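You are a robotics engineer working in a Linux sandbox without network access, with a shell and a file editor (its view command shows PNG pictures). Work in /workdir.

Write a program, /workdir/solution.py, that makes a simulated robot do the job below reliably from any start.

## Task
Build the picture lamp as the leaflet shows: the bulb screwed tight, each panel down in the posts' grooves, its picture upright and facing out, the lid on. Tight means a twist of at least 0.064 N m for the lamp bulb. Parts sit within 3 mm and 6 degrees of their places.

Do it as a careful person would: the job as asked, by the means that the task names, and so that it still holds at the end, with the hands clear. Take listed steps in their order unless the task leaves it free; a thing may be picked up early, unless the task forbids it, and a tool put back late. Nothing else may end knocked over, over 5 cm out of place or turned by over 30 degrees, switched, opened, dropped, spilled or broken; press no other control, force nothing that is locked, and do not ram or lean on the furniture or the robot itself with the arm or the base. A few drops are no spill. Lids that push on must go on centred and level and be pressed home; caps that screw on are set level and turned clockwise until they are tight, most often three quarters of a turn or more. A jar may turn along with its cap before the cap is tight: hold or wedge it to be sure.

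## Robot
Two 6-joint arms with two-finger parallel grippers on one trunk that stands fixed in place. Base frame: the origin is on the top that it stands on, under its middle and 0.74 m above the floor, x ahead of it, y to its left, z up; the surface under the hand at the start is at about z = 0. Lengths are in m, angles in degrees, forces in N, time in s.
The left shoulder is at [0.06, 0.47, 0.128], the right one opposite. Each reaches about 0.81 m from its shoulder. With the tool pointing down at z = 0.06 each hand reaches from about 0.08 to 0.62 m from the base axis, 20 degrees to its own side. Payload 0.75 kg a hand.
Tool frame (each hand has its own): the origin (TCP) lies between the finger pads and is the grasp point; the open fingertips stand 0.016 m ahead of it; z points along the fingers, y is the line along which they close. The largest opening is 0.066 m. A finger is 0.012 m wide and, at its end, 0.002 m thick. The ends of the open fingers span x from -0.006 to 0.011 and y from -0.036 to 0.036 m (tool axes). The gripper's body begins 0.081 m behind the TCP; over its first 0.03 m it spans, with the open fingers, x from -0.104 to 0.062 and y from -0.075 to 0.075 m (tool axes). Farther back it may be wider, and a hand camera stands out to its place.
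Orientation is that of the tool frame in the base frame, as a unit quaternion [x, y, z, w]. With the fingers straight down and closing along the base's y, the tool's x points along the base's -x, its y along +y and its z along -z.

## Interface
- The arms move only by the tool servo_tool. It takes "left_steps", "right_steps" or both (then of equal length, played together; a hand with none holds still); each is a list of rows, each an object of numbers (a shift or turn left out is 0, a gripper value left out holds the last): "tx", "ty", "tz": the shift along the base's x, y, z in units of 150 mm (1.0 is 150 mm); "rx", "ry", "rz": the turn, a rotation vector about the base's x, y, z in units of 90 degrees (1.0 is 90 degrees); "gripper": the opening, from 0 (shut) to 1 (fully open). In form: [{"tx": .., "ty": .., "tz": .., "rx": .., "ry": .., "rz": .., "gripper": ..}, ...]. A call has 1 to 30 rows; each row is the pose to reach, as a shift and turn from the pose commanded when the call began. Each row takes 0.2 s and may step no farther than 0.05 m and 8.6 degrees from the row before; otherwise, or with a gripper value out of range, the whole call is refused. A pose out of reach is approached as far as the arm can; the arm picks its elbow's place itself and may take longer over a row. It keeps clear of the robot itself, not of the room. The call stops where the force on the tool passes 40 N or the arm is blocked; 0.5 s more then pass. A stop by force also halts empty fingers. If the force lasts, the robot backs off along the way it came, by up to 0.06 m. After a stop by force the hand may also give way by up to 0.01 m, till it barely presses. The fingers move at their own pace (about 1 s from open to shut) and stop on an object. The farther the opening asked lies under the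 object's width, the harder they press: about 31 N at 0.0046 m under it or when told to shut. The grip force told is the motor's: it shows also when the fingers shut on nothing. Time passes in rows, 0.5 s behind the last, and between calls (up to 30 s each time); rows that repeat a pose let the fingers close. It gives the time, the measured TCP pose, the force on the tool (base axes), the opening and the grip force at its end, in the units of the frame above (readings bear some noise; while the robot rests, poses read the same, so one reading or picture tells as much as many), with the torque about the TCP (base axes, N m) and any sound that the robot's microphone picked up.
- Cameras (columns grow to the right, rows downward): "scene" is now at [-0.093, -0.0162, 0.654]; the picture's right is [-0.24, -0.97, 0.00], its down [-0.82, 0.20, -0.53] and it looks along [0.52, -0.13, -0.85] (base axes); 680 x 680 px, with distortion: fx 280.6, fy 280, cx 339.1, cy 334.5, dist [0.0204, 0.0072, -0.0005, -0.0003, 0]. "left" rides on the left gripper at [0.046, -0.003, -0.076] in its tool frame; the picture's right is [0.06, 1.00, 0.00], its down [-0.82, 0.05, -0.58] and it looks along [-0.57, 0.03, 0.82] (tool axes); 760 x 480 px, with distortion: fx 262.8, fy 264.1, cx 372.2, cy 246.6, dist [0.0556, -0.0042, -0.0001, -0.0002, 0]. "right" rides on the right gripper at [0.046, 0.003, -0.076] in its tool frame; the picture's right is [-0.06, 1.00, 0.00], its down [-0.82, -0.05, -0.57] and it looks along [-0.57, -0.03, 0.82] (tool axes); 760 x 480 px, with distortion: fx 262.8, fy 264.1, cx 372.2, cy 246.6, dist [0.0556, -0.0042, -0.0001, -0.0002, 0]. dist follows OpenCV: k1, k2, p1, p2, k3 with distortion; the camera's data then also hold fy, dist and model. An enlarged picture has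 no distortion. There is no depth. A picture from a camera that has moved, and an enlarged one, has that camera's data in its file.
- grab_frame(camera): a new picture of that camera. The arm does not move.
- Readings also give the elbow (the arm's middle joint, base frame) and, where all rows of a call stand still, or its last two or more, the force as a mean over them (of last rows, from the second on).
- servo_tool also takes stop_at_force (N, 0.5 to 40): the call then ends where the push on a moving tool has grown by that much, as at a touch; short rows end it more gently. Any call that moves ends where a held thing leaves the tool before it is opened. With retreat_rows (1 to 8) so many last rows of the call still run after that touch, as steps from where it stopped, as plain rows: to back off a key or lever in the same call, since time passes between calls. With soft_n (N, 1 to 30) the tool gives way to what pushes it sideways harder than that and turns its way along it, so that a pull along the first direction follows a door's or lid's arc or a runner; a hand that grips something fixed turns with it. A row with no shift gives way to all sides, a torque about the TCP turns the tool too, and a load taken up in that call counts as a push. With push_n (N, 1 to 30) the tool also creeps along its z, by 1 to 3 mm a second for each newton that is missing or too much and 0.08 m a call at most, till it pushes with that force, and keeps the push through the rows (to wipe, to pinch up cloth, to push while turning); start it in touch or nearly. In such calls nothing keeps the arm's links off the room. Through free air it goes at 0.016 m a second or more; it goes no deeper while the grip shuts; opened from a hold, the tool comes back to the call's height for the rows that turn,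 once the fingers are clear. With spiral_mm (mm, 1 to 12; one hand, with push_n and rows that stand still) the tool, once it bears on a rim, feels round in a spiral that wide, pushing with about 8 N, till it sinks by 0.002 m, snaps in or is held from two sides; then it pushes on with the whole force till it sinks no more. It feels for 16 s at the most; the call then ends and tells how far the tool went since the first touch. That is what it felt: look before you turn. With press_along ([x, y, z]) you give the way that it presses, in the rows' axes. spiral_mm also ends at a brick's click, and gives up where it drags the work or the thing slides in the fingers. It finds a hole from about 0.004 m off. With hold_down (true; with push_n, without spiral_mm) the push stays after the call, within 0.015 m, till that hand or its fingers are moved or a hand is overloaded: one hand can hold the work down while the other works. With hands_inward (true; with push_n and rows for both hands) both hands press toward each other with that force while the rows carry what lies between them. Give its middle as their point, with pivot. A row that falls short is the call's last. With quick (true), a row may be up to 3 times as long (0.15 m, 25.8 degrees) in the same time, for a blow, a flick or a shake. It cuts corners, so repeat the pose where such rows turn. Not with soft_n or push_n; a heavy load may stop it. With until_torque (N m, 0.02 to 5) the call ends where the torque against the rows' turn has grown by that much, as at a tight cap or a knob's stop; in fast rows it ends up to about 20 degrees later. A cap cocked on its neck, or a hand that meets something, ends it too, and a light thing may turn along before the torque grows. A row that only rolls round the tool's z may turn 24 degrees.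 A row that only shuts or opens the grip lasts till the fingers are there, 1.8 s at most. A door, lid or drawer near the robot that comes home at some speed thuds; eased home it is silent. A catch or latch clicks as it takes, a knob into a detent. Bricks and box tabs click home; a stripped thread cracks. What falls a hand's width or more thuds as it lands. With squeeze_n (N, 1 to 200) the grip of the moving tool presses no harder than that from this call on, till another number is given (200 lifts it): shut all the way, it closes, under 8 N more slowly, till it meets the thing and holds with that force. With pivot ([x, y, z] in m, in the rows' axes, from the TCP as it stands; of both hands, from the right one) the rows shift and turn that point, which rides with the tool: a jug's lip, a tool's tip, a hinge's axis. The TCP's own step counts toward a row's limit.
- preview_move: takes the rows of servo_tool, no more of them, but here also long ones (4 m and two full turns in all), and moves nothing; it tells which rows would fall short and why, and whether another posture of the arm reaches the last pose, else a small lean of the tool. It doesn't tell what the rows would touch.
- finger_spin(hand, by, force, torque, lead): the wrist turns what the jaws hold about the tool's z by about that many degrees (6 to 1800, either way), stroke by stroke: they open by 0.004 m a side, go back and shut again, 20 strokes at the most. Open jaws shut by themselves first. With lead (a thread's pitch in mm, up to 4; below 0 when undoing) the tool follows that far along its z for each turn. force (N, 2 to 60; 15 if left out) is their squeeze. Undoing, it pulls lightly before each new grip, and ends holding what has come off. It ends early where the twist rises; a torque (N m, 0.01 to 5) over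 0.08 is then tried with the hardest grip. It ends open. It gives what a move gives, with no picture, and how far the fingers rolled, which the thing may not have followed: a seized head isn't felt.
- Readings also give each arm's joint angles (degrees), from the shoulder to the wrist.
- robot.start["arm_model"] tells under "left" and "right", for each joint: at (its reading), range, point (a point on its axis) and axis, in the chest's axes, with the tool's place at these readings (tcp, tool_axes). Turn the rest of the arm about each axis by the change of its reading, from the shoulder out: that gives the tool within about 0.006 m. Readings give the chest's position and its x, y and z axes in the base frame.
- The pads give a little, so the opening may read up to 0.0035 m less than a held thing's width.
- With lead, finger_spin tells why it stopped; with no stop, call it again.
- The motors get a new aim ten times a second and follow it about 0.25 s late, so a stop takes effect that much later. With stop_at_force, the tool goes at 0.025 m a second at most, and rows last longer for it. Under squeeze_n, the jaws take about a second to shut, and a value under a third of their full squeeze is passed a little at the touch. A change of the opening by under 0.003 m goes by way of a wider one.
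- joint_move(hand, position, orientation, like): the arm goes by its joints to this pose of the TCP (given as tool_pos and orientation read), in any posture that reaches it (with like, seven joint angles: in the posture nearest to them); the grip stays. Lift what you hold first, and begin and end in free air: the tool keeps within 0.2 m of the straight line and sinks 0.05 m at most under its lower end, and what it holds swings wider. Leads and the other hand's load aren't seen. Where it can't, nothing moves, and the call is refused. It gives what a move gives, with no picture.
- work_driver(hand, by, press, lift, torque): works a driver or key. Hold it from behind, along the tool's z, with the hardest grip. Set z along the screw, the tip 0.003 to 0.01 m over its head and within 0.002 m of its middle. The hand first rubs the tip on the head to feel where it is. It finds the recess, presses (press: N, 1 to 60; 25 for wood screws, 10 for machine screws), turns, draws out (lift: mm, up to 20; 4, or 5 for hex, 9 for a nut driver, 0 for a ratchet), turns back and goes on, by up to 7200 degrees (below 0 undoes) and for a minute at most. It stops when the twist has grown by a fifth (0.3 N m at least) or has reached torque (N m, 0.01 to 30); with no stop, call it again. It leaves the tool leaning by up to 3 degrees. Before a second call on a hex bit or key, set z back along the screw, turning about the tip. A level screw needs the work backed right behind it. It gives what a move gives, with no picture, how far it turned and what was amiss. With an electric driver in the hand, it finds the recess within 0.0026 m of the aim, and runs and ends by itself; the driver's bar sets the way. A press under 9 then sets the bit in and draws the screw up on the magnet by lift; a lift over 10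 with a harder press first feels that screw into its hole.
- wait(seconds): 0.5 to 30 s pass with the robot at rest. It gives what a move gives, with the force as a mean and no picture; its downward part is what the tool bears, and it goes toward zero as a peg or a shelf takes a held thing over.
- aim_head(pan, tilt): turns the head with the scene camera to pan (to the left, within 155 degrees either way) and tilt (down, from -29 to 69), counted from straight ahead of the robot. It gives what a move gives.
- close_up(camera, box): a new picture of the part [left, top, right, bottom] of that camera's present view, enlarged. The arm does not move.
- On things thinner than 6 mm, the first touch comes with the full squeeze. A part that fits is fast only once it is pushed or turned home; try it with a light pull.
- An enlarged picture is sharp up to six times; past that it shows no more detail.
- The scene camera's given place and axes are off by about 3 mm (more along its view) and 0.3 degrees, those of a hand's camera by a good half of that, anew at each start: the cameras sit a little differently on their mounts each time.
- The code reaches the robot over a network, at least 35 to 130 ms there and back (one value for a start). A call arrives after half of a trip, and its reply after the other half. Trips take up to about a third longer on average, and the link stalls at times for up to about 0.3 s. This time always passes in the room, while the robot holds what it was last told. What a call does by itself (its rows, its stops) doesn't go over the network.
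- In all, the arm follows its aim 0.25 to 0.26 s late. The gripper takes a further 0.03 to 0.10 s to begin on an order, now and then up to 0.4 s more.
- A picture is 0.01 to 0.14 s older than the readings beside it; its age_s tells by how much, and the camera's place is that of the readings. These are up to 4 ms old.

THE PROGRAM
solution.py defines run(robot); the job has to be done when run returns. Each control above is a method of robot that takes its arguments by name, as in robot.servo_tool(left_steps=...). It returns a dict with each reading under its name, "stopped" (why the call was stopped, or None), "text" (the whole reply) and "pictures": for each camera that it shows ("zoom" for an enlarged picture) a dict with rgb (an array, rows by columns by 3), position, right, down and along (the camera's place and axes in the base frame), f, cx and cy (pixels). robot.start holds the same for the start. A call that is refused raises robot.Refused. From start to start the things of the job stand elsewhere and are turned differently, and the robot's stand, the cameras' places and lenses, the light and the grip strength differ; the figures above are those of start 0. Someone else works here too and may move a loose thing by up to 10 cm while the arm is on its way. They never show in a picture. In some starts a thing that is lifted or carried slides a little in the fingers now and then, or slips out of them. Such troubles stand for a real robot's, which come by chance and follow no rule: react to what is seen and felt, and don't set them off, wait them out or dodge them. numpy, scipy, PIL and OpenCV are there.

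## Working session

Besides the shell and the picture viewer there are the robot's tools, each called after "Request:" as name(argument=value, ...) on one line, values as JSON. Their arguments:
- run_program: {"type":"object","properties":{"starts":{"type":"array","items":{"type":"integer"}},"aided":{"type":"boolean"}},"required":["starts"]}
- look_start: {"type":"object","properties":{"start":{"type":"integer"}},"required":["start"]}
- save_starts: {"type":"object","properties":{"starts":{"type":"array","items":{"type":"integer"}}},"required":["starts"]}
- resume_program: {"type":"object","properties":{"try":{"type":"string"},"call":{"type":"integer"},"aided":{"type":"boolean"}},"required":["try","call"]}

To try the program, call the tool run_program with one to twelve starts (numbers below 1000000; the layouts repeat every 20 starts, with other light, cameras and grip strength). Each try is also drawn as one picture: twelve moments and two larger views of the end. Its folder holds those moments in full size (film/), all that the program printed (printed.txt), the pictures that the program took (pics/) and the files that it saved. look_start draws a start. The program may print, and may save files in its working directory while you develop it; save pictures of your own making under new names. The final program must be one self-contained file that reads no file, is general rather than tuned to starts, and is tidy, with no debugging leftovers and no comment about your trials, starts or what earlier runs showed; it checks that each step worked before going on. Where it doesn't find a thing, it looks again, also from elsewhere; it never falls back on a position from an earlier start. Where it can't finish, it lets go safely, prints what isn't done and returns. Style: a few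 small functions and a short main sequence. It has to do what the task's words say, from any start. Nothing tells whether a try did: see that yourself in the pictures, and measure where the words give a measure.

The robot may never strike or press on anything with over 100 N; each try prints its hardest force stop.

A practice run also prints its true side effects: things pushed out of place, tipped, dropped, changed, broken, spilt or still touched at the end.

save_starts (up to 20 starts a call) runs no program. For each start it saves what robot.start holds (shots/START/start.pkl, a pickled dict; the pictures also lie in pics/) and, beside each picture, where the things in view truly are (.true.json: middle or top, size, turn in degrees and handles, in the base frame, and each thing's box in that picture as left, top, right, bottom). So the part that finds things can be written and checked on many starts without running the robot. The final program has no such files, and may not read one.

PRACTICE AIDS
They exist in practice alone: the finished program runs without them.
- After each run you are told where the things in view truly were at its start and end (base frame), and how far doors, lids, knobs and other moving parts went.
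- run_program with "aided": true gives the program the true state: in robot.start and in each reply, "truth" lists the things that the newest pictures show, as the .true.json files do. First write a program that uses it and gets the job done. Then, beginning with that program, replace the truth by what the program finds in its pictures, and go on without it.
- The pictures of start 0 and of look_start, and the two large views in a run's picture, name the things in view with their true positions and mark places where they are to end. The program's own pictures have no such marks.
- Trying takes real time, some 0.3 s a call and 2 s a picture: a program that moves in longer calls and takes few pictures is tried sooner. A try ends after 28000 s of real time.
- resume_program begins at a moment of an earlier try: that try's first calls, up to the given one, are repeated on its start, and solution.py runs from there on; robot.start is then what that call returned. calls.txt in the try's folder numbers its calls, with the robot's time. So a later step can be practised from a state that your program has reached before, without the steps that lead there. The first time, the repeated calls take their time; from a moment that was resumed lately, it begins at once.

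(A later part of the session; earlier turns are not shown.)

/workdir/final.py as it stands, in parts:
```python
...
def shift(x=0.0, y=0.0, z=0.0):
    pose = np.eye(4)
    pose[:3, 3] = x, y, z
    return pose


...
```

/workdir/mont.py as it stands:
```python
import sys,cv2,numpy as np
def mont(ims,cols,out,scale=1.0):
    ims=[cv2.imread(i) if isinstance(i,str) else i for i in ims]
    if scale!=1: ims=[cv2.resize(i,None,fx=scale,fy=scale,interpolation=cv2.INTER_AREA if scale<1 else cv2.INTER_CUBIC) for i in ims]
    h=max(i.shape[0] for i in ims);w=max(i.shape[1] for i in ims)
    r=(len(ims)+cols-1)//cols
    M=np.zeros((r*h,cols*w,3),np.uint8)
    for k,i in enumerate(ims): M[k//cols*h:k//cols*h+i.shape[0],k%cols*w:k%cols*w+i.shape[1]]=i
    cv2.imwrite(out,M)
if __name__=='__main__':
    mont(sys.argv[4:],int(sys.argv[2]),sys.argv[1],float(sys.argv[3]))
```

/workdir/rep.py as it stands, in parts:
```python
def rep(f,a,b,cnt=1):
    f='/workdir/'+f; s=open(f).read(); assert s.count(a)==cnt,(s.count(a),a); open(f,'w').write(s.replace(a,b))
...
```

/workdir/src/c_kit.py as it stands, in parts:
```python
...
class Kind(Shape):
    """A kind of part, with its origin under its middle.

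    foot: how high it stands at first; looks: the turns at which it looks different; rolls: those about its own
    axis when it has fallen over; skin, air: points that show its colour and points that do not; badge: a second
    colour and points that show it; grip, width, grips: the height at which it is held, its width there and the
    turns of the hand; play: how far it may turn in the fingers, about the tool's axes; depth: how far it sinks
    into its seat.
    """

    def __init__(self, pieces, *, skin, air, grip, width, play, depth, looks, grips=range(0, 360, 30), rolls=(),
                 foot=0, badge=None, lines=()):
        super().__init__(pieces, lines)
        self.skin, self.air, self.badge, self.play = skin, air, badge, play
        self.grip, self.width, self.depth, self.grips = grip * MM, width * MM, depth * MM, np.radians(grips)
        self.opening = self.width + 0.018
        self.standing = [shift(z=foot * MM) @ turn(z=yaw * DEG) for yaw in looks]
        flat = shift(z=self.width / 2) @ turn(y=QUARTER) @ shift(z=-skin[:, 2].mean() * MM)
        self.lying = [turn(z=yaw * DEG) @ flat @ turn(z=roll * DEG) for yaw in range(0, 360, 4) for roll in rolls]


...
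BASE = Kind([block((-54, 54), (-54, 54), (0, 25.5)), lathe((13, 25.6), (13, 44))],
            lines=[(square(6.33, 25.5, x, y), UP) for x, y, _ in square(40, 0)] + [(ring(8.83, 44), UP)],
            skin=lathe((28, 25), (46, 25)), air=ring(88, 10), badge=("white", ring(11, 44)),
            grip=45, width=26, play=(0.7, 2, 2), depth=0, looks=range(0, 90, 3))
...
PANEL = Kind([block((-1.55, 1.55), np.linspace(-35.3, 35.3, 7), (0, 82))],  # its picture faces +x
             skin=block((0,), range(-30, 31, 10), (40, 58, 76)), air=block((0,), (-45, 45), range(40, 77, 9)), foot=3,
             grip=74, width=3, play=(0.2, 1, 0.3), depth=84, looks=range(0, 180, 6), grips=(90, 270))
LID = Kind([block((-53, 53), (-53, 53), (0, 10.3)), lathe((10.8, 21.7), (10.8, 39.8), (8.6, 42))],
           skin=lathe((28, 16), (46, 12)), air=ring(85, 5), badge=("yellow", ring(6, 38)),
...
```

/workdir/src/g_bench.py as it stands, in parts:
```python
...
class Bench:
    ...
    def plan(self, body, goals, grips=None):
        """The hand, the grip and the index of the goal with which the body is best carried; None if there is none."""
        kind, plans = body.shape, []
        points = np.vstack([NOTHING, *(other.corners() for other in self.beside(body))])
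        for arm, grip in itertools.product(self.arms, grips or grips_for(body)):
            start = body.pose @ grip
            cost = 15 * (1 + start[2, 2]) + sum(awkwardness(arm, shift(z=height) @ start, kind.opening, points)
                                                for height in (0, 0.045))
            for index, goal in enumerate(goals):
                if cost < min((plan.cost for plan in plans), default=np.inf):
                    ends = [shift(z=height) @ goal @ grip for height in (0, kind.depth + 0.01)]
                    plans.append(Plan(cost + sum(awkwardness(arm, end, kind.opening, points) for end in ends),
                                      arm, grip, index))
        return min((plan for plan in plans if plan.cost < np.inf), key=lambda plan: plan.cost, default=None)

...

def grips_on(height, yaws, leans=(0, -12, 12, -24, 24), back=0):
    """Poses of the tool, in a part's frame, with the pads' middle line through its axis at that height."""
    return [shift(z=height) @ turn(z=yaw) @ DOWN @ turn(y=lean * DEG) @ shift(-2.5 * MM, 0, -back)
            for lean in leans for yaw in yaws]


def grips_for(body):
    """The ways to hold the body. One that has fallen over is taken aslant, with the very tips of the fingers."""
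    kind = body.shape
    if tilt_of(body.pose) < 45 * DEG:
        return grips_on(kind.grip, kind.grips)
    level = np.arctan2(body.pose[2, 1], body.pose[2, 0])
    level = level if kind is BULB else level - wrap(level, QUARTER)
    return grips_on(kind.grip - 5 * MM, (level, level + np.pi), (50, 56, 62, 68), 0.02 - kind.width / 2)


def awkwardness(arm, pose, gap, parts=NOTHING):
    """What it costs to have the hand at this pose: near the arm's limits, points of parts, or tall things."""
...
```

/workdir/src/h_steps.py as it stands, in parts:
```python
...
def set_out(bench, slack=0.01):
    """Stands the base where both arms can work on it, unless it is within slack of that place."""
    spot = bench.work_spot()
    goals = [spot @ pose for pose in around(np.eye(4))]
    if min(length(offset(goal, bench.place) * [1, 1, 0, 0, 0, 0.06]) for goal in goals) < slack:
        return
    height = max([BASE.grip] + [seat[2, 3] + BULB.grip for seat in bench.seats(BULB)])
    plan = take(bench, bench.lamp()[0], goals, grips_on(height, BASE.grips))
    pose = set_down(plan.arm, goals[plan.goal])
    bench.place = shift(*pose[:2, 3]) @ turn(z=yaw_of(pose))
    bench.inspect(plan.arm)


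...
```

Request:
run_program(starts=[200,201,203,205,206,207,210,212,218,219])

```text
start 200: the program ran to its end; ended at 798 s after 453 calls; force stops 0; side effects: none; picture: runs/029_start200/film.png
truly, at the start (base frame, m): lamp base middle [0.173, -0.069, 0.022], turned 137.0 degrees; corner post middle [0.24, -0.182, 0.053], turned 90.0 degrees; corner post middle [0.24, -0.229, 0.053], turned 90.0 degrees; corner post middle [0.24, -0.276, 0.053], turned 0.0 degrees; corner post middle [0.24, -0.323, 0.053], turned -90.0 degrees; white picture panel middle [0.371, 0.06, 0.044], turned -90.0 degrees; yellow picture panel middle [0.241, 0.165, 0.044], turned -90.0 degrees; blue picture panel middle [0.241, 0.06, 0.044], turned -90.0 degrees; green picture panel middle [0.371, 0.165, 0.044], turned -90.0 degrees; lamp lid middle [0.367, -0.341, 0.021], turned -120.0 degrees; lamp bulb middle [0.333, -0.193, 0.033], turned -163.0 degrees; leaflet middle [0.554, -0.013, 0.133], turned -86.0 degrees; wiring chart middle [0.47, -0.496, 0.098], turned 0.0 degrees; sun gear middle [0.32, 0.395, 0.028], turned -90.0 degrees
truly, at the end (base frame, m): lamp base middle [0.162, 0.002, 0.022], turned 103.0 degrees; corner post middle [0.192, 0.049, 0.062], turned 13.0 degrees; corner post middle [0.114, 0.032, 0.062], turned 102.0 degrees; corner post middle [0.21, -0.029, 0.062], turned -77.0 degrees; corner post middle [0.132, -0.046, 0.062], turned -168.0 degrees; white picture panel middle [0.202, 0.011, 0.067], turned 103.0 degrees; yellow picture panel middle [0.153, 0.042, 0.067], turned -167.0 degrees; blue picture panel middle [0.122, -0.007, 0.067], turned -77.0 degrees; green picture panel middle [0.171, -0.039, 0.067],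 turned 13.0 degrees; lamp lid middle [0.162, 0.002, 0.123], turned -168.0 degrees; lamp bulb middle [0.162, 0.002, 0.06], turned -150.0 degrees; shaft cap middle [0.24, 0.405, 0.006], turned 0.0 degrees; sun gear middle [0.32, 0.395, 0.028], turned -90.0 degrees; planet gear middle [0.232, 0.479, 0.009], turned -68.0 degrees; planet gear middle [0.298, 0.459, 0.009], turned -68.0 degrees; gearbox crank middle [0.41, 0.4, 0.016], turned -20.0 degrees
Trouble: the base is not where it was expected
The lamp is built.

start 201: the program ran to its end; ended at 785 s after 432 calls; force stops 0; side effects: none; picture: runs/029_start201/film.png
truly, at the start (base frame, m): lamp base middle [0.382, -0.02, 0.022], turned -83.0 degrees; corner post middle [0.24, -0.132, 0.053], turned 90.0 degrees; corner post middle [0.24, -0.179, 0.053], turned 90.0 degrees; corner post middle [0.24, -0.226, 0.053], turned 0.0 degrees; corner post middle [0.24, -0.273, 0.053], turned -90.0 degrees; white picture panel middle [0.371, 0.11, 0.044], turned -90.0 degrees; yellow picture panel middle [0.241, 0.215, 0.044], turned -90.0 degrees; blue picture panel middle [0.241, 0.11, 0.044], turned -90.0 degrees; green picture panel middle [0.371, 0.215, 0.044], turned -90.0 degrees; lamp lid middle [0.373, -0.245, 0.021], turned -14.0 degrees; lamp bulb middle [0.188, -0.221, 0.033], turned 29.0 degrees; leaflet middle [0.642, -0.095, 0.133], turned -77.0 degrees; wiring chart middle [0.47, -0.446, 0.098], turned 0.0 degrees; sun gear middle [0.32, 0.445, 0.028], turned -90.0 degrees; gearbox crank middle [0.41, 0.45, 0.016], turned -20.0 degrees; shaft cap middle [0.24, 0.455, 0.006], turned 0.0 degrees
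truly, at the end (base frame, m): lamp base middle [0.173, -0.001, 0.022], turned -47.0 degrees; corner post middle [0.176, 0.055, 0.062], turned 43.0 degrees; corner post middle [0.117, 0.001, 0.062], turned 132.0 degrees; corner post middle [0.23, -0.004, 0.062], turned -47.0 degrees; corner post middle [0.171, -0.058, 0.062], turned -138.0 degrees; white picture panel middle [0.143, -0.03, 0.067], turned -47.0 degrees; yellow picture panel middle [0.202, -0.032, 0.067], turned 42.0 degrees; green picture panel middle [0.146, 0.029, 0.067], turned -138.0 degrees; lamp lid middle [0.174, -0.001, 0.123], turned -138.0 degrees; shaft cap middle [0.24, 0.455, 0.006], turned 0.0 degrees; sun gear middle [0.32, 0.445, 0.028], turned -90.0 degrees; planet gear middle [0.298, 0.509, 0.009], turned -68.0 degrees; planet gear middle [0.232, 0.529, 0.009], turned -68.0 degrees; wiring chart middle [0.47, -0.446, 0.098], turned 0.0 degrees; gearbox crank middle [0.41, 0.45, 0.016], turned -20.0 degrees; middle carrier middle [0.383, 0.532, 0.02], turned -70.0 degrees
Trouble: the lid is not where it was expected
The lamp is built.

start 203: the program ran to its end; ended at 728 s after 408 calls; force stops 0; side effects: none; picture: runs/029_start203/film.png
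truly, at the start (base frame, m): lamp base middle [0.21, -0.015, 0.023], turned 150.0 degrees; corner post middle [0.19, -0.132, 0.053], turned 90.0 degrees; corner post middle [0.19, -0.179, 0.053], turned 90.0 degrees; corner post middle [0.19, -0.226, 0.053], turned 0.0 degrees; corner post middle [0.19, -0.273, 0.053], turned -90.0 degrees; white picture panel middle [0.321, 0.11, 0.044], turned -90.0 degrees; yellow picture panel middle [0.191, 0.215, 0.044], turned -90.0 degrees; blue picture panel middle [0.191, 0.11, 0.044], turned -90.0 degrees; green picture panel middle [0.321, 0.215, 0.044], turned -90.0 degrees; lamp lid middle [0.332, -0.213, 0.021], turned -133.0 degrees; lamp bulb middle [0.351, -0.032, 0.033], turned 31.0 degrees; leaflet middle [0.581, -0.001, 0.133], turned -91.0 degrees; wiring chart middle [0.42, -0.446, 0.098], turned 0.0 degrees; sun gear middle [0.27, 0.445, 0.028], turned -90.0 degrees; gearbox crank middle [0.36, 0.45, 0.016], turned -20.0 degrees; shaft cap middle [0.19, 0.455, 0.006], turned 0.0 degrees
truly, at the end (base frame, m): lamp base middle [0.154, -0.008, 0.022], turned 147.0 degrees; corner post middle [0.142, 0.047, 0.062], turned 56.0 degrees; corner post middle [0.21, 0.004, 0.062], turned -33.0 degrees; corner post middle [0.099, -0.02, 0.062], turned 147.0 degrees; corner post middle [0.166, -0.063, 0.062], turned -122.0 degrees; white picture panel middle [0.12, 0.014, 0.067], turned -123.0 degrees; yellow picture panel middle [0.131, -0.043, 0.067], turned -33.0 degrees; blue picture panel middle [0.19, -0.031, 0.067], turned 57.0 degrees; green picture panel middle [0.177, 0.026, 0.067], turned 147.0 degrees; lamp lid middle [0.155, -0.009, 0.123], turned -123.0 degrees; lamp bulb middle [0.154, -0.008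, 0.06], turned 72.0 degrees; sun gear middle [0.27, 0.445, 0.028], turned -90.0 degrees; shaft cap middle [0.19, 0.455, 0.006], turned 0.0 degrees; wiring chart middle [0.42, -0.446, 0.098], turned 0.0 degrees; planet gear middle [0.248, 0.509, 0.009], turned -68.0 degrees; gearbox crank middle [0.36, 0.45, 0.016], turned -20.0 degrees
The lamp is built.

start 205: the program ran to its end; ended at 993 s after 645 calls; force stops 0; side effects: none; picture: runs/029_start205/film.png
truly, at the start (base frame, m): lamp base middle [0.246, -0.073, 0.022], turned 162.0 degrees; corner post middle [0.24, -0.182, 0.053], turned 90.0 degrees; corner post middle [0.24, -0.229, 0.053], turned 90.0 degrees; corner post middle [0.24, -0.276, 0.053], turned 0.0 degrees; corner post middle [0.24, -0.323, 0.053], turned -90.0 degrees; white picture panel middle [0.371, 0.06, 0.044], turned -90.0 degrees; yellow picture panel middle [0.241, 0.165, 0.044], turned -90.0 degrees; blue picture panel middle [0.241, 0.06, 0.044], turned -90.0 degrees; green picture panel middle [0.371, 0.165, 0.044], turned -90.0 degrees; lamp lid middle [0.405, -0.283, 0.021], turned 162.0 degrees; lamp bulb middle [0.288, -0.389, 0.033], turned -160.0 degrees; wiring chart middle [0.47, -0.496, 0.098], turned 0.0 degrees; leaflet middle [0.598, -0.141, 0.133], turned -92.0 degrees; sun gear middle [0.32, 0.395, 0.028], turned -90.0 degrees
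truly, at the end (base frame, m): lamp base middle [0.16, -0.005, 0.022], turned 103.0 degrees; corner post middle [0.19, 0.043, 0.062], turned 13.0 degrees; corner post middle [0.111, 0.029, 0.064], turned 103.0 degrees; corner post middle [0.209, -0.035, 0.062], turned -77.0 degrees; corner post middle [0.133, -0.061, 0.066], turned -167.0 degrees; white picture panel middle [0.121, -0.021, 0.09], turned -77.0 degrees; yellow picture panel middle [0.241, 0.165, 0.044], turned -90.0 degrees; blue picture panel middle [0.241, 0.06, 0.044], turned -90.0 degrees; green picture panel middle [0.371, 0.165, 0.044], turned -90.0 degrees; lamp lid middle [0.405, -0.283, 0.021], turned 162.0 degrees; lamp bulb middle [0.16, -0.005, 0.06], turned 78.0 degrees; shaft cap middle [0.24, 0.405, 0.006], turned 0.0 degrees; sun gear middle [0.32, 0.395, 0.028], turned -90.0 degrees; planet gear middle [0.232, 0.479, 0.009], turned -68.0 degrees; planet gear middle [0.298, 0.459, 0.009], turned -68.0 degrees; gearbox crank middle [0.41, 0.4, 0.016], turned -20.0 degrees
Trouble: the white panel does not go in
Trouble: the white panel does not go in
Trouble: the white panel does not go in
Trouble: the white panel does not sit right
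Not done: the white panel, the yellow panel, the blue panel, the green panel, the lid

start 206: the program ran to its end; ended at 776 s after 422 calls; force stops 0; side effects: none; picture: runs/029_start206/film.png
truly, at the start (base frame, m): lamp base middle [0.07, 0.17, 0.022], turned -117.0 degrees; corner post middle [0.24, 0.068, 0.053], turned 90.0 degrees; corner post middle [0.24, 0.021, 0.053], turned 90.0 degrees; corner post middle [0.24, -0.026, 0.053], turned 0.0 degrees; corner post middle [0.24, -0.073, 0.053], turned -90.0 degrees; white picture panel middle [0.371, 0.31, 0.044], turned -90.0 degrees; yellow picture panel middle [0.241, 0.415, 0.044], turned -90.0 degrees; blue picture panel middle [0.241, 0.31, 0.044], turned -90.0 degrees; green picture panel middle [0.371, 0.415, 0.044], turned -90.0 degrees; lamp lid middle [0.364, 0.072, 0.021], turned 150.0 degrees; lamp bulb middle [0.362, -0.096, 0.033], turned -101.0 degrees; wiring chart middle [0.47, -0.246, 0.098], turned 0.0 degrees; sun gear middle [0.32, 0.645, 0.028], turned -90.0 degrees; shaft cap middle [0.24, 0.655, 0.006], turned 0.0 degrees; gearbox crank middle [0.41, 0.65, 0.016], turned -20.0 degrees; planet gear middle [0.298, 0.709, 0.009], turned -68.0 degrees
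truly, at the end (base frame, m): lamp base middle [0.157, -0.003, 0.022], turned 175.0 degrees; corner post middle [0.121, 0.041, 0.062], turned 85.0 degrees; corner post middle [0.201, 0.033, 0.062], turned -5.0 degrees; corner post middle [0.113, -0.039, 0.062], turned 175.0 degrees; corner post middle [0.193, -0.046, 0.062], turned -95.0 degrees; white picture panel middle [0.115, 0.001, 0.067], turned -95.0 degrees; yellow picture panel middle [0.153, -0.044, 0.067], turned -6.0 degrees; blue picture panel middle [0.199, -0.007, 0.067], turned 85.0 degrees; green picture panel middle [0.161, 0.038, 0.067], turned 175.0 degrees; lamp lid middle [0.158, -0.003, 0.123], turned 85.0 degrees; wiring chart middle [0.47, -0.246, 0.098], turned 0.0 degrees; sun gear middle [0.32, 0.645, 0.028], turned -90.0 degrees; shaft cap middle [0.24, 0.655, 0.006], turned 0.0 degrees
The lamp is built.

start 207: the program ran to its end; ended at 777 s after 418 calls; force stops 0; side effects: none; picture: runs/029_start207/film.png
truly, at the start (base frame, m): lamp base middle [0.338, -0.069, 0.022], turned 163.0 degrees; corner post middle [0.24, -0.182, 0.053], turned 90.0 degrees; corner post middle [0.24, -0.229, 0.053], turned 90.0 degrees; corner post middle [0.24, -0.276, 0.053], turned 0.0 degrees; corner post middle [0.24, -0.323, 0.053], turned -90.0 degrees; white picture panel middle [0.371, 0.06, 0.044], turned -90.0 degrees; yellow picture panel middle [0.241, 0.165, 0.044], turned -90.0 degrees; blue picture panel middle [0.241, 0.06, 0.044], turned -90.0 degrees; green picture panel middle [0.371, 0.165, 0.044], turned -90.0 degrees; lamp lid middle [0.096, -0.238, 0.021], turned -71.0 degrees; lamp bulb middle [0.324, -0.237, 0.033], turned 136.0 degrees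; leaflet middle [0.543, -0.019, 0.133], turned -87.0 degrees; wiring chart middle [0.47, -0.496, 0.098], turned 0.0 degrees; sun gear middle [0.32, 0.395, 0.028], turned -90.0 degrees; gearbox crank middle [0.41, 0.4, 0.016], turned -20.0 degrees; shaft cap middle [0.24, 0.405, 0.006], turned 0.0 degrees
truly, at the end (base frame, m): lamp base middle [0.158, 0.002, 0.022], turned 96.0 degrees; corner post middle [0.114, 0.037, 0.062], turned 96.0 degrees; corner post middle [0.202, -0.034, 0.062], turned -84.0 degrees; corner post middle [0.123, -0.043, 0.062], turned -174.0 degrees; white picture panel middle [0.2, 0.006, 0.067], turned 96.0 degrees; blue picture panel middle [0.117, -0.003, 0.067], turned -84.0 degrees; green picture panel middle [0.163, -0.04, 0.067], turned 6.0 degrees; lamp lid middle [0.159, 0.002, 0.123], turned -84.0 degrees; lamp bulb middle [0.158, 0.002, 0.06], turned 127.0 degrees; shaft cap middle [0.24, 0.405, 0.006], turned 0.0 degrees; sun gear middle [0.32, 0.395, 0.028], turned -90.0 degrees; planet gear middle [0.232, 0.479, 0.009], turned -68.0 degrees; planet gear middle [0.298, 0.459, 0.009], turned -68.0 degrees; gearbox crank middle [0.41, 0.4, 0.016], turned -20.0 degrees; planet gear middle [0.298, 0.527, 0.009], turned -79.0 degrees; middle carrier middle [0.383, 0.482, 0.02], turned -70.0 degrees
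The lamp is built.

start 210: the program ran to its end; ended at 792 s after 424 calls; force stops 0; side effects: none; picture: runs/029_start210/film.png
truly, at the start (base frame, m): lamp base middle [0.136, -0.011, 0.022], turned 81.0 degrees; corner post middle [0.24, -0.132, 0.053], turned 90.0 degrees; corner post middle [0.24, -0.179, 0.053], turned 90.0 degrees; corner post middle [0.24, -0.226, 0.053], turned 0.0 degrees; corner post middle [0.24, -0.273, 0.053], turned -90.0 degrees; white picture panel middle [0.371, 0.11, 0.044], turned -90.0 degrees; yellow picture panel middle [0.241, 0.215, 0.044], turned -90.0 degrees; blue picture panel middle [0.241, 0.11, 0.044], turned -90.0 degrees; green picture panel middle [0.371, 0.215, 0.044], turned -90.0 degrees; lamp lid middle [0.346, -0.111, 0.021], turned -98.0 degrees; lamp bulb middle [0.324, -0.311, 0.033], turned 71.0 degrees; wiring chart middle [0.47, -0.446, 0.098], turned 0.0 degrees; leaflet middle [0.638, -0.064, 0.133], turned -81.0 degrees; sun gear middle [0.32, 0.445, 0.028], turned -90.0 degrees; gearbox crank middle [0.41, 0.45, 0.016], turned -20.0 degrees
truly, at the end (base frame, m): lamp base middle [0.163, 0.005, 0.022], turned 124.0 degrees; corner post middle [0.174, 0.06, 0.062], turned 34.0 degrees; corner post middle [0.107, 0.016, 0.062], turned 124.0 degrees; corner post middle [0.218, -0.006, 0.062], turned -56.0 degrees; corner post middle [0.152, -0.051, 0.062], turned -146.0 degrees; white picture panel middle [0.128, -0.018, 0.067], turned -56.0 degrees; yellow picture panel middle [0.186, -0.03, 0.067], turned 33.0 degrees; green picture panel middle [0.14, 0.039, 0.067], turned -146.0 degrees; lamp lid middle [0.163, 0.005, 0.123], turned -56.0 degrees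; shaft cap middle [0.24, 0.455, 0.006], turned 0.0 degrees; sun gear middle [0.32, 0.445, 0.028], turned -90.0 degrees; planet gear middle [0.298, 0.509, 0.009], turned -68.0 degrees; planet gear middle [0.232, 0.529, 0.009], turned -68.0 degrees; wiring chart middle [0.47, -0.446, 0.098], turned 0.0 degrees; gearbox crank middle [0.41, 0.45, 0.016], turned -20.0 degrees; middle carrier middle [0.383, 0.532, 0.02], turned -70.0 degrees
The lamp is built.

start 212: the program ran to its end; ended at 792 s after 449 calls; force stops 0; side effects: none; picture: runs/029_start212/film.png
truly, at the start (base frame, m): lamp base middle [0.316, -0.09, 0.022], turned 6.0 degrees; corner post middle [0.19, -0.182, 0.053], turned 90.0 degrees; corner post middle [0.19, -0.229, 0.053], turned 90.0 degrees; corner post middle [0.19, -0.276, 0.053], turned 0.0 degrees; corner post middle [0.19, -0.323, 0.053], turned -90.0 degrees; white picture panel middle [0.321, 0.06, 0.044], turned -90.0 degrees; yellow picture panel middle [0.191, 0.165, 0.044], turned -90.0 degrees; blue picture panel middle [0.191, 0.06, 0.044], turned -90.0 degrees; green picture panel middle [0.321, 0.165, 0.044], turned -90.0 degrees; lamp lid middle [0.081, -0.222, 0.021], turned -144.0 degrees; lamp bulb middle [0.154, -0.098, 0.033], turned -167.0 degrees; leaflet middle [0.545, -0.125, 0.133], turned -96.0 degrees; wiring chart middle [0.42, -0.496, 0.098], turned 0.0 degrees; sun gear middle [0.27, 0.395, 0.028], turned -90.0 degrees; gearbox crank middle [0.36, 0.4, 0.016], turned -20.0 degrees
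truly, at the end (base frame, m): lamp base middle [0.26, -0.032, 0.022], turned 29.0 degrees; corner post middle [0.244, -0.086, 0.062], turned -150.0 degrees; corner post middle [0.276, 0.023, 0.062], turned 29.0 degrees; corner post middle [0.206, -0.016, 0.062], turned 119.0 degrees; corner post middle [0.314, -0.048, 0.062], turned -61.0 degrees; white picture panel middle [0.24, 0.004, 0.067], turned -151.0 degrees; yellow picture panel middle [0.224, -0.052, 0.067], turned -61.0 degrees; blue picture panel middle [0.28, -0.068, 0.067], turned 29.0 degrees; green picture panel middle [0.296, -0.012, 0.067], turned 119.0 degrees; lamp lid middle [0.26, -0.031, 0.123], turned -151.0 degrees; sun gear middle [0.27, 0.395, 0.028], turned -90.0 degrees; shaft cap middle [0.19, 0.405, 0.006], turned 0.0 degrees; planet gear middle [0.248, 0.459, 0.009], turned -68.0 degrees; planet gear middle [0.182, 0.479, 0.009], turned -68.0 degrees; gearbox crank middle [0.36, 0.4, 0.016], turned -20.0 degrees; middle carrier middle [0.333, 0.482, 0.02], turned -70.0 degrees
Trouble: the base is not where it was expected
The lamp is built.

start 218: the program ran to its end; ended at 736 s after 407 calls; force stops 0; side effects: none; picture: runs/029_start218/film.png
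truly, at the start (base frame, m): lamp base middle [0.382, -0.182, 0.022], turned -74.0 degrees; corner post middle [0.24, -0.032, 0.053], turned 90.0 degrees; corner post middle [0.24, -0.079, 0.053], turned 90.0 degrees; corner post middle [0.24, -0.126, 0.053], turned 0.0 degrees; corner post middle [0.24, -0.173, 0.053], turned -90.0 degrees; white picture panel middle [0.371, 0.21, 0.044], turned -90.0 degrees; yellow picture panel middle [0.241, 0.315, 0.044], turned -90.0 degrees; blue picture panel middle [0.241, 0.21, 0.044], turned -90.0 degrees; green picture panel middle [0.371, 0.315, 0.044], turned -90.0 degrees; lamp lid middle [0.108, 0.109, 0.021], turned 174.0 degrees; lamp bulb middle [0.323, -0.01, 0.033], turned -58.0 degrees; leaflet middle [0.533, 0.181, 0.133], turned -84.0 degrees; wiring chart middle [0.47, -0.346, 0.098], turned 0.0 degrees
truly, at the end (base frame, m): lamp base middle [0.149, -0.029, 0.022], turned -91.0 degrees; corner post middle [0.11, 0.011, 0.062], turned 89.0 degrees; corner post middle [0.19, 0.01, 0.062], turned -1.0 degrees; corner post middle [0.108, -0.069, 0.062], turned 178.0 degrees; corner post middle [0.189, -0.07, 0.062], turned -91.0 degrees; white picture panel middle [0.108, -0.029, 0.067], turned -91.0 degrees; yellow picture panel middle [0.149, -0.071, 0.067], turned -1.0 degrees; green picture panel middle [0.15, 0.012, 0.067], turned 179.0 degrees; lamp lid middle [0.149, -0.03, 0.123], turned 89.0 degrees; lamp bulb middle [0.149, -0.029, 0.06], turned -71.0 degrees; wiring chart middle [0.47, -0.346, 0.098], turned 0.0 degrees; shaft cap middle [0.24, 0.555, 0.006], turned 0.0 degrees; sun gear middle [0.32, 0.545, 0.028], turned -90.0 degrees; leaflet middle [0.533, 0.181, 0.133], turned -84.0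 degrees; planet gear middle [0.298, 0.609, 0.009], turned -68.0 degrees; gearbox crank middle [0.41, 0.55, 0.016], turned -20.0 degrees
The lamp is built.

start 219: the program ran to its end; ended at 776 s after 415 calls; force stops 0; side effects: none; picture: runs/029_start219/film.png
truly, at the start (base frame, m): lamp base middle [0.403, -0.042, 0.022], turned -172.0 degrees; corner post middle [0.24, -0.132, 0.053], turned 90.0 degrees; corner post middle [0.24, -0.179, 0.053], turned 90.0 degrees; corner post middle [0.24, -0.226, 0.053], turned 0.0 degrees; corner post middle [0.24, -0.273, 0.053], turned -90.0 degrees; white picture panel middle [0.371, 0.11, 0.044], turned -90.0 degrees; yellow picture panel middle [0.241, 0.215, 0.044], turned -90.0 degrees; blue picture panel middle [0.241, 0.11, 0.044], turned -90.0 degrees; green picture panel middle [0.371, 0.215, 0.044], turned -90.0 degrees; lamp lid middle [0.388, -0.242, 0.021], turned 174.0 degrees; lamp bulb middle [0.209, -0.061, 0.033], turned -113.0 degrees; leaflet middle [0.606, -0.044, 0.133], turned -91.0 degrees; wiring chart middle [0.47, -0.446, 0.098], turned 0.0 degrees; sun gear middle [0.32, 0.445, 0.028], turned -90.0 degrees; gearbox crank middle [0.41, 0.45, 0.016], turned -20.0 degrees; shaft cap middle [0.24, 0.455, 0.006], turned 0.0 degrees
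truly, at the end (base frame, m): lamp base middle [0.148, 0.011, 0.022], turned -150.0 degrees; corner post middle [0.094, 0.026, 0.062], turned 120.0 degrees; corner post middle [0.203, -0.004, 0.062], turned -60.0 degrees; corner post middle [0.133, -0.043, 0.062], turned -150.0 degrees; white picture panel middle [0.185, 0.031, 0.067], turned 120.0 degrees; yellow picture panel middle [0.129, 0.047, 0.067], turned -150.0 degrees; blue picture panel middle [0.112, -0.01, 0.067], turned -60.0 degrees; green picture panel middle [0.17, -0.025, 0.067], turned 30.0 degrees; lamp lid middle [0.149, 0.012, 0.123], turned 119.0 degrees; shaft cap middle [0.24, 0.455, 0.006], turned 0.0 degrees; sun gear middle [0.32, 0.445, 0.028], turned -90.0 degrees; planet gear middle [0.298, 0.509, 0.009], turned -68.0 degrees; planet gear middle [0.232, 0.529, 0.009], turned -68.0 degrees; wiring chart middle [0.47, -0.446, 0.098], turned 0.0 degrees; gearbox crank middle [0.41, 0.45, 0.016], turned -20.0 degrees; middle carrier middle [0.383, 0.532, 0.02], turned -70.0 degrees
The lamp is built.
```

```bash
cd /workdir; d=runs/029_start205; ls $d $d/pics | tail -30 | tr '\n' ' '; sed -n '270,300p' $d/calls.txt | cut -c1-100; python mont.py v/a.png 4 0.62 $(ls $d/pics/*.png | tail -12)
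```

```text
657_zoom.json 657_zoom.png 658_zoom.json 658_zoom.png 661_zoom.json 661_zoom.png 662_zoom.json 662_zoom.png 664_zoom.json 664_zoom.png 665_zoom.json 665_zoom.png 669_zoom.json 669_zoom.png 672_zoom.json 672_zoom.png 673_zoom.json 673_zoom.png 675_zoom.json 675_zoom.png 676_zoom.json 676_zoom.png 684_zoom.json 684_zoom.png 693_zoom.json 693_zoom.png 694_zoom.json 694_zoom.png 695_zoom.json 695_zoom.png 270 490.9 s servo_tool
271 491.0 s close_up
272 491.3 s close_up
273 494.6 s servo_tool
274 494.7 s close_up
275 495.1 s close_up
276 498.2 s servo_tool
277 499.6 s servo_tool
278 501.1 s servo_tool
279 503.1 s servo_tool
280 505.0 s servo_tool
281 505.1 s close_up
282 507.4 s servo_tool
283 509.2 s servo_tool
284 509.3 s close_up
285 509.6 s close_up
286 512.4 s servo_tool
287 512.5 s close_up
288 512.9 s close_up
289 516.0 s servo_tool
290 517.4 s servo_tool
291 518.8 s servo_tool
292 520.2 s servo_tool
293 522.2 s servo_tool
294 524.2 s servo_tool
295 524.2 s close_up
296 526.9 s servo_tool
297 528.7 s servo_tool
298 528.8 s close_up
299 529.2 s close_up
300 532.6 s servo_tool
```

View /workdir/v/a.png

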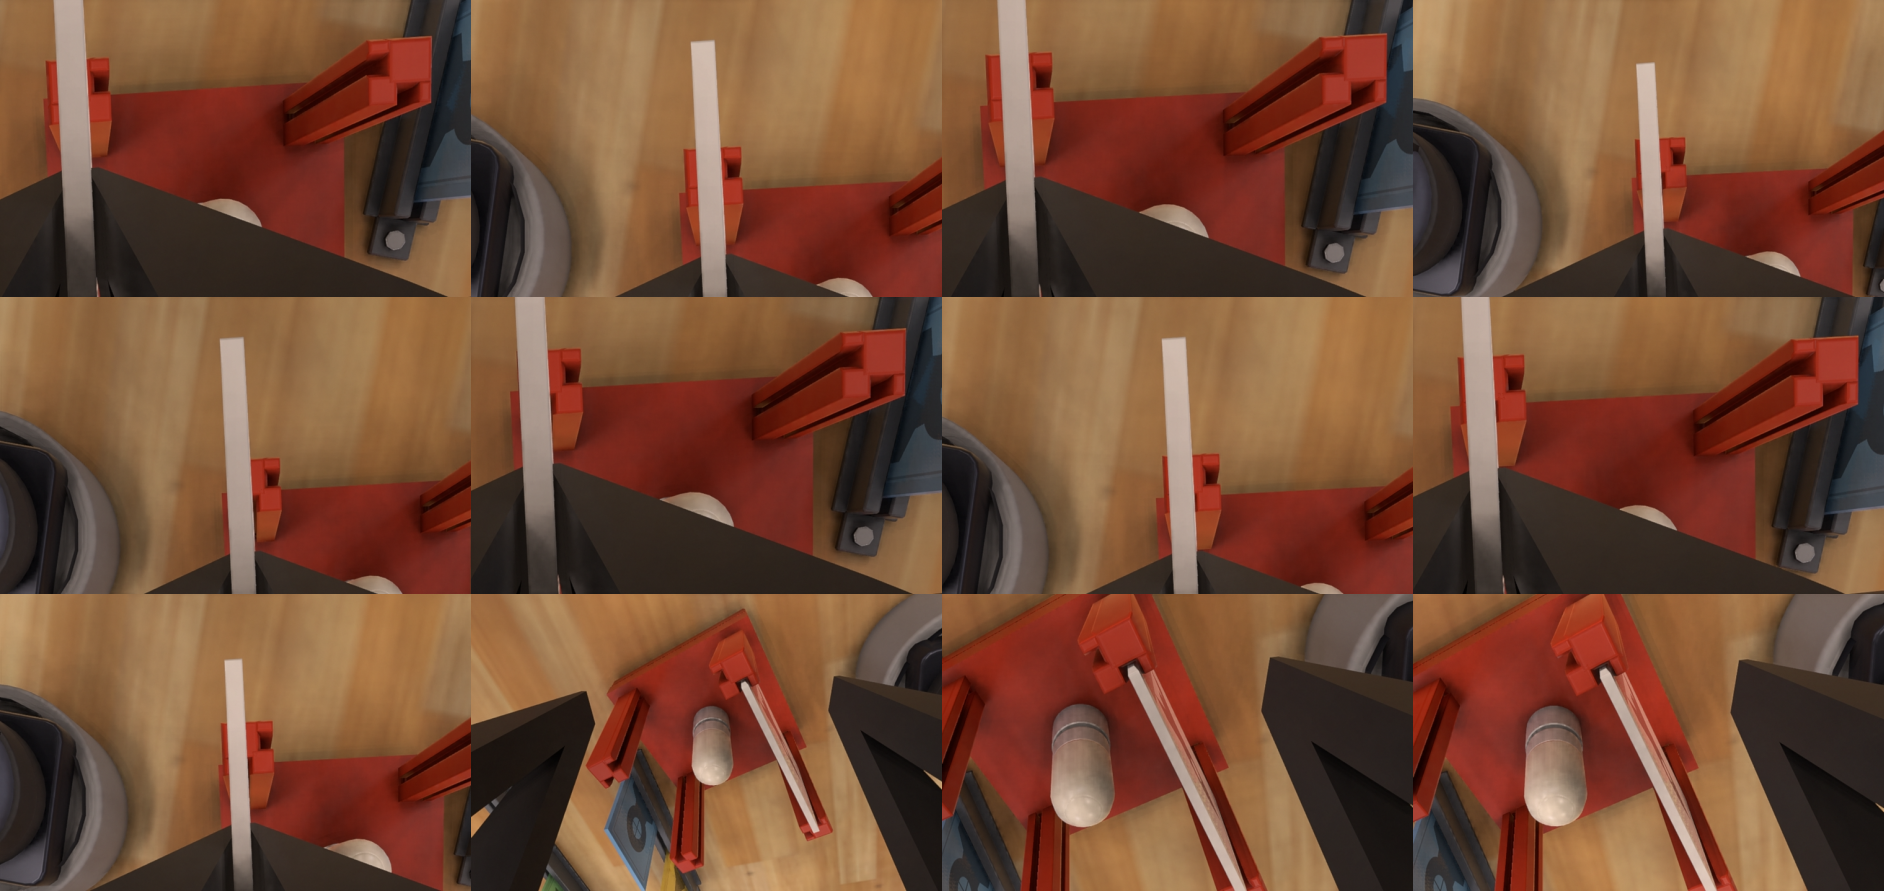

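```bash
cd /workdir && d=runs/029_start205; F=$(ls $d/pics/*.png | awk -F/ '{n=$NF+0; if (n>=278 && n<=345) print}'); echo $F | sed 's/runs[^ ]*pics.//g'; python mont.py v/a.png 5 0.52 $(echo $F | tr ' ' '\n' | head -20)
```

```text
283_zoom.png 284_zoom.png 286_zoom.png 287_zoom.png 298_zoom.png 299_zoom.png 302_zoom.png 305_zoom.png 312_zoom.png 313_zoom.png 315_zoom.png 316_zoom.png 323_zoom.png 326_zoom.png 327_zoom.png 329_zoom.png 330_zoom.png 337_zoom.png 340_zoom.png 341_zoom.png 344_zoom.png 345_zoom.png
```

View /workdir/v/a.png

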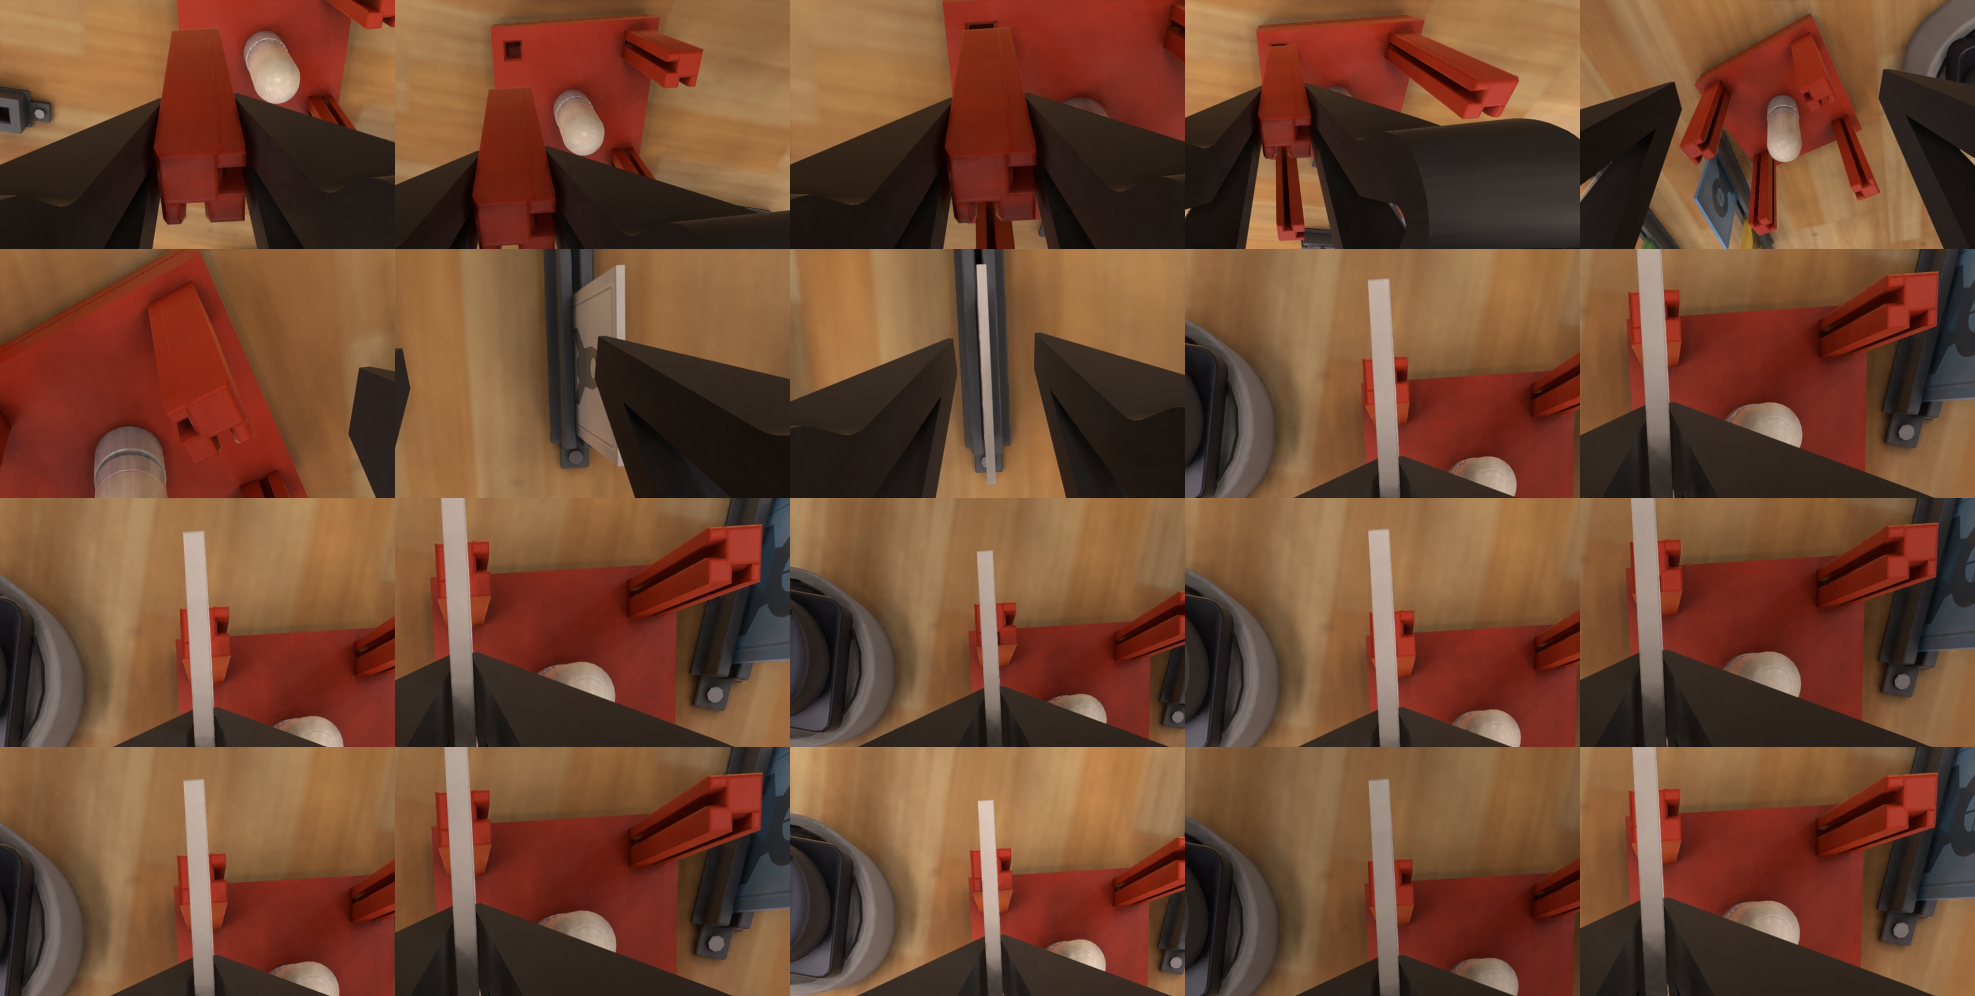

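```bash
cd /workdir && grep -H "pick.*lean [1-9]" runs/02[2-8]_*/dev.txt | sed 's/runs.//; s/.dev.txt:[0-9]* *pick//' | awk '{$1=$1};1' | cut -c1-75; cat t.py
```

```text
022_start32 post 4 right cost 1.8 lean 24 [ 194.3 -225.6 4.7]
022_start32 white panel right cost 1.9 lean 24 [330.1 62.9 2.8]
022_start34 yellow panel left cost 0.5 lean 12 [232.3 213.8 2.6]
022_start36 bulb right cost 0.6 lean 12 [469.3 -39.8 -0.1]
022_start37 yellow panel left cost 0.5 lean 12 [248.1 217.7 3.9]
022_start39 post 2 right cost 0.4 lean 12 [ 241.3 -177.6 4.8]
022_start43 post 2 right cost 0.4 lean 12 [ 192.6 -228.9 4.6]
022_start43 post 3 right cost 4.8 lean 24 [499.1 -76.5 5.1]
022_start43 post 3 right cost 4.8 lean 24 [499.1 -76.5 5.1]
025_start25 bulb right cost 4.4 lean 24 [ 285.1 -384.7 0.1]
025_start25 post right cost 1.0 lean 12 [ 238.4 -226.9 4.6]
025_start25 blue panel right cost 1.5 lean 12 [239.6 60.8 3.1]
025_start25 lid right cost 0.6 lean 12 [ 403.1 -280.5 -2.7]
025_start32 bulb right cost 1.0 lean 72 [307.4 -78.7 4.6]
025_start38 post right cost 0.4 lean 12 [ 242.4 -128.3 4.8]
025_start40 post right cost 11.6 lean 72 [ 315.3 -331.5 -7.6]
025_start40 post right cost 15.0 lean 72 [ 224.6 -262.6 -3.9]
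025_start40 post right cost 12.4 lean 72 [ 293. -319.2 24.5]
025_start46 bulb right cost 0.5 lean 12 [364.5 -98.9 0.6]
025_start46 post left cost 0.4 lean 12 [242.7 66.4 5. ]
025_start50 bulb right cost 1.0 lean 12 [ 325.1 -311. 0. ]
025_start59 post right cost 0.3 lean 12 [ 246.1 -180.7 4.6]
025_start63 post right cost 1.4 lean 12 [ 191. -229.5 4.6]
026_start28 base left cost 0.3 lean 12 [385. 2.5 0. ]
026_start30 bulb right cost 1.0 lean 12 [ 323.3 -311.9 0.3]
026_start30 bulb right cost 10.8 lean 68 [ 374.6 -357.2 12.2]
026_start33 post right cost 0.3 lean 12 [ 248. -181.4 4.7]
027_start45 bulb right cost 5.6 lean 24 [ 289.7 -397. 0.5]
027_start45 blue panel right cost 1.3 lean 12 [247.3 53.9 3.6]
027_start49 post right cost 0.3 lean 12 [ 236. -131.4 5. ]
027_start51 post right cost 0.3 lean 12 [ 238.8 -176. 4.9]
027_start51 green panel left cost 0.4 lean 12 [371.1 220.6 2.5]
027_start53 post right cost 0.3 lean 12 [ 251.3 -180.1 4.9]
027_start56 bulb right cost 0.6 lean 12 [477.4 -45.8 0.1]
027_start56 blue panel left cost 0.5 lean 12 [246.5 206.6 3. ]
027_start56 lid right cost 0.3 lean 12 [ 392.6 -191.1 -1.5]
027_start57 post right cost 0.3 lean 12 [ 235.5 -185.8 4.8]
027_start58 base right cost 0.3 lean 12 [ 384.6 -184. 0. ]
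027_start58 post left cost 0.4 lean 12 [242.8 -34.9 4.8]
027_start58 post right cost 0.6 lean 12 [244.5 -32.8 5. ]
027_start58 blue panel left cost 2.6 lean 12 [245. 208. 3.3]
028_start49 post right cost 0.3 lean 12 [ 236. -131.3 5.1]
028_start56 bulb right cost 0.6 lean 12 [477.5 -45.8 0.2]
028_start56 yellow panel left cost 0.4 lean 12 [246.7 311.5 2.4]
import sys,time; sys.path.insert(0,'dev')
import ld
from ld import *
Arm.debug=lambda *a:0
for d in sorted(sum((glob.glob('runs/'+p+'*') for p in sys.argv[1:]),[])):
    n=int(d.split('start')[1])
    class R: start=pickle.load(open('shots/%d/start.pkl'%(n%20),'rb'))
    t0=time.time(); b=Bench(R); v=loadfit(d+'/f001.pkl')
    def dbg(s):
        im=draw(s.view,[*b.loose,*b.lamp()])
        for p in s.view.project(b.arms[0].obstacles[len(TRUNK.corners()):]*[1,1,0]): cv2.circle(im,tuple(np.int32(p)),3,(255,0,0),-1)
        b.im=im
    b.views=lambda:[v]; b.debug=dbg; b.survey(["bulb", "post", *PANELS, "lid"]); t1=time.time()
    spot=b.work_spot(); f=lambda p:'%s%.1f/%.0f'%(p.arm.side[0],p.cost,180-tilt_of(p.grip)/DEG) if p else 'NONE'
    out=[n,len(b.loose),spot[:2,3]*1e3,round(yaw_of(spot)/DEG),'base',f(b.plan(b.lamp()[0],[spot@q for q in around(np.eye(4))]))]; b.place=spot; b.arm=b.arms[0]
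    cv2.imwrite('v/sv%d.jpg'%n,draw(v,b.lamp(),im=b.im,col=(0,0,0)))
    def build_in(b,name,seats):
        x=b.at_hand(name); p=b.plan(x,[b.place@s for s in seats]); out.append(name[:2]+':'+f(p)); b.loose.remove(x); b.built.append(part(name,seats[p.goal if p else 0]))
    ld.build_in=build_in
    for _,s in STEPS[2:3]+STEPS[4:]: s(b)
    print(*out,'%.0fs %.0fs'%(t1-t0,time.time()-t1),flush=True)
```

```bash
cd /workdir && cat > e.py <<'E'
from rep import *
rep('src/c_kit.py','''    colour and points that show it; grip, width, grips: the height at which it is held, its width there and the
    turns of the hand; play: how far it may turn in the fingers, about the tool's axes; depth: how far it sinks
    into its seat.''','''    colour and points that show it; grip, width: the height at which it is held and its width there; grips, leans:
    the turns and leans of a hand that holds it and sees its foot; play: how far it may turn in the fingers, about
    the tool's axes; depth: how far it sinks into its seat.''')
rep('src/c_kit.py','''grips=range(0, 360, 30), rolls=(),
                 foot=0,''','''grips=range(0, 360, 30),
                 leans=(0, -12, 12, -24, 24), rolls=(), foot=0,''')
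rep('src/c_kit.py','self.badge, self.play = skin, air, badge, play','self.badge, self.play, self.leans = skin, air, badge, play, leans')
rep('src/c_kit.py','''depth=84, looks=range(0, 180, 6), grips=(90, 270))''','''depth=84,
             looks=range(0, 180, 6), grips=(90, 270), leans=(0, -6, -12))''')
rep('src/g_bench.py','leans=(0, -12, 12, -24, 24), back=0','leans, back=0')
rep('src/g_bench.py','grips_on(kind.grip, kind.grips)','grips_on(kind.grip, kind.grips, kind.leans)')
rep('src/h_steps.py','grips_on(height, BASE.grips)','grips_on(height, BASE.grips, BASE.leans)')
rep('src/g_bench.py','''            cost = 15 * (1 + start[2, 2]) + sum(awkwardness(arm, shift(z=height) @ start, kind.opening, points)
                                                for height in (0, 0.045))
''','''            cost = (60 if kind is PANEL else 15) * (1 + start[2, 2])
            cost += sum(awkwardness(arm, shift(z=height) @ start, kind.opening, points) for height in (0, 0.045))
''')
E
python e.py; export OMP_NUM_THREADS=1; python t.py 025 > /tmp/a.txt & python t.py 027 > /tmp/b.txt; wait; cat /tmp/a.txt /tmp/b.txt | sed 's/ [a-z][a-z]:[lr]0\.[0-9]\/0//g; s/ [0-9]*s [0-9]*s$//'
```

```text
25 10 [156.   0.] 15 base r0.0/0 bu:r5.6/24 po:r1.1/12 bl:r2.5/6
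27 10 [160.   0.] 15 base r0.0/0 po:r0.9/12 bl:l2.0/0
32 10 [128.   4.] 15 base r0.0/0 po:r2.6/24 po:r0.3/12 bl:NONE
38 10 [156. -28.] 0 base r0.3/12 bl:l1.7/0 gr:NONE
40 10 [156.   0.] 15 base l0.0/0 po:r1.3/12 bl:r2.8/6 li:r0.3/12
41 10 [172.   0.] 45 base r0.0/0
46 10 [156.   0.] 0 base l0.0/0 bu:r0.5/12 po:l0.7/12 ye:l1.7/0
50 10 [172.   0.] 45 base l0.0/0 bu:r1.7/12
59 10 [160.   8.] 30 base r0.0/0 po:r1.3/12
63 10 [156. -12.] 60 base l0.0/0 po:r1.5/12 ye:l0.5/6
42 10 [172.   0.] 45 base l0.0/0
44 10 [172.   0.] 45 base l0.0/0
45 10 [160.   0.] 15 base r0.0/0 bu:r5.6/24 po:r0.8/12 bl:r1.8/6
48 10 [204.   8.] 30 base l0.3/0
49 10 [172.   0.] 45 base r0.0/0
51 10 [172.   0.] 45 base l0.0/0
53 10 [172.   0.] 45 base l0.0/0
54 10 [172.   0.] 45 base r0.0/0
55 10 [168.  16.] 0 base r0.0/0
56 10 [164.   0.] 75 base l0.0/0 bu:r0.6/12 bl:l1.2/6 li:r0.3/12
57 10 [168.   0.] 45 base r0.0/0 po:r0.4/12
58 10 [156. -28.] 0 base r0.3/12 wh:l1.0/0 bl:l1.7/0 gr:NONE
```

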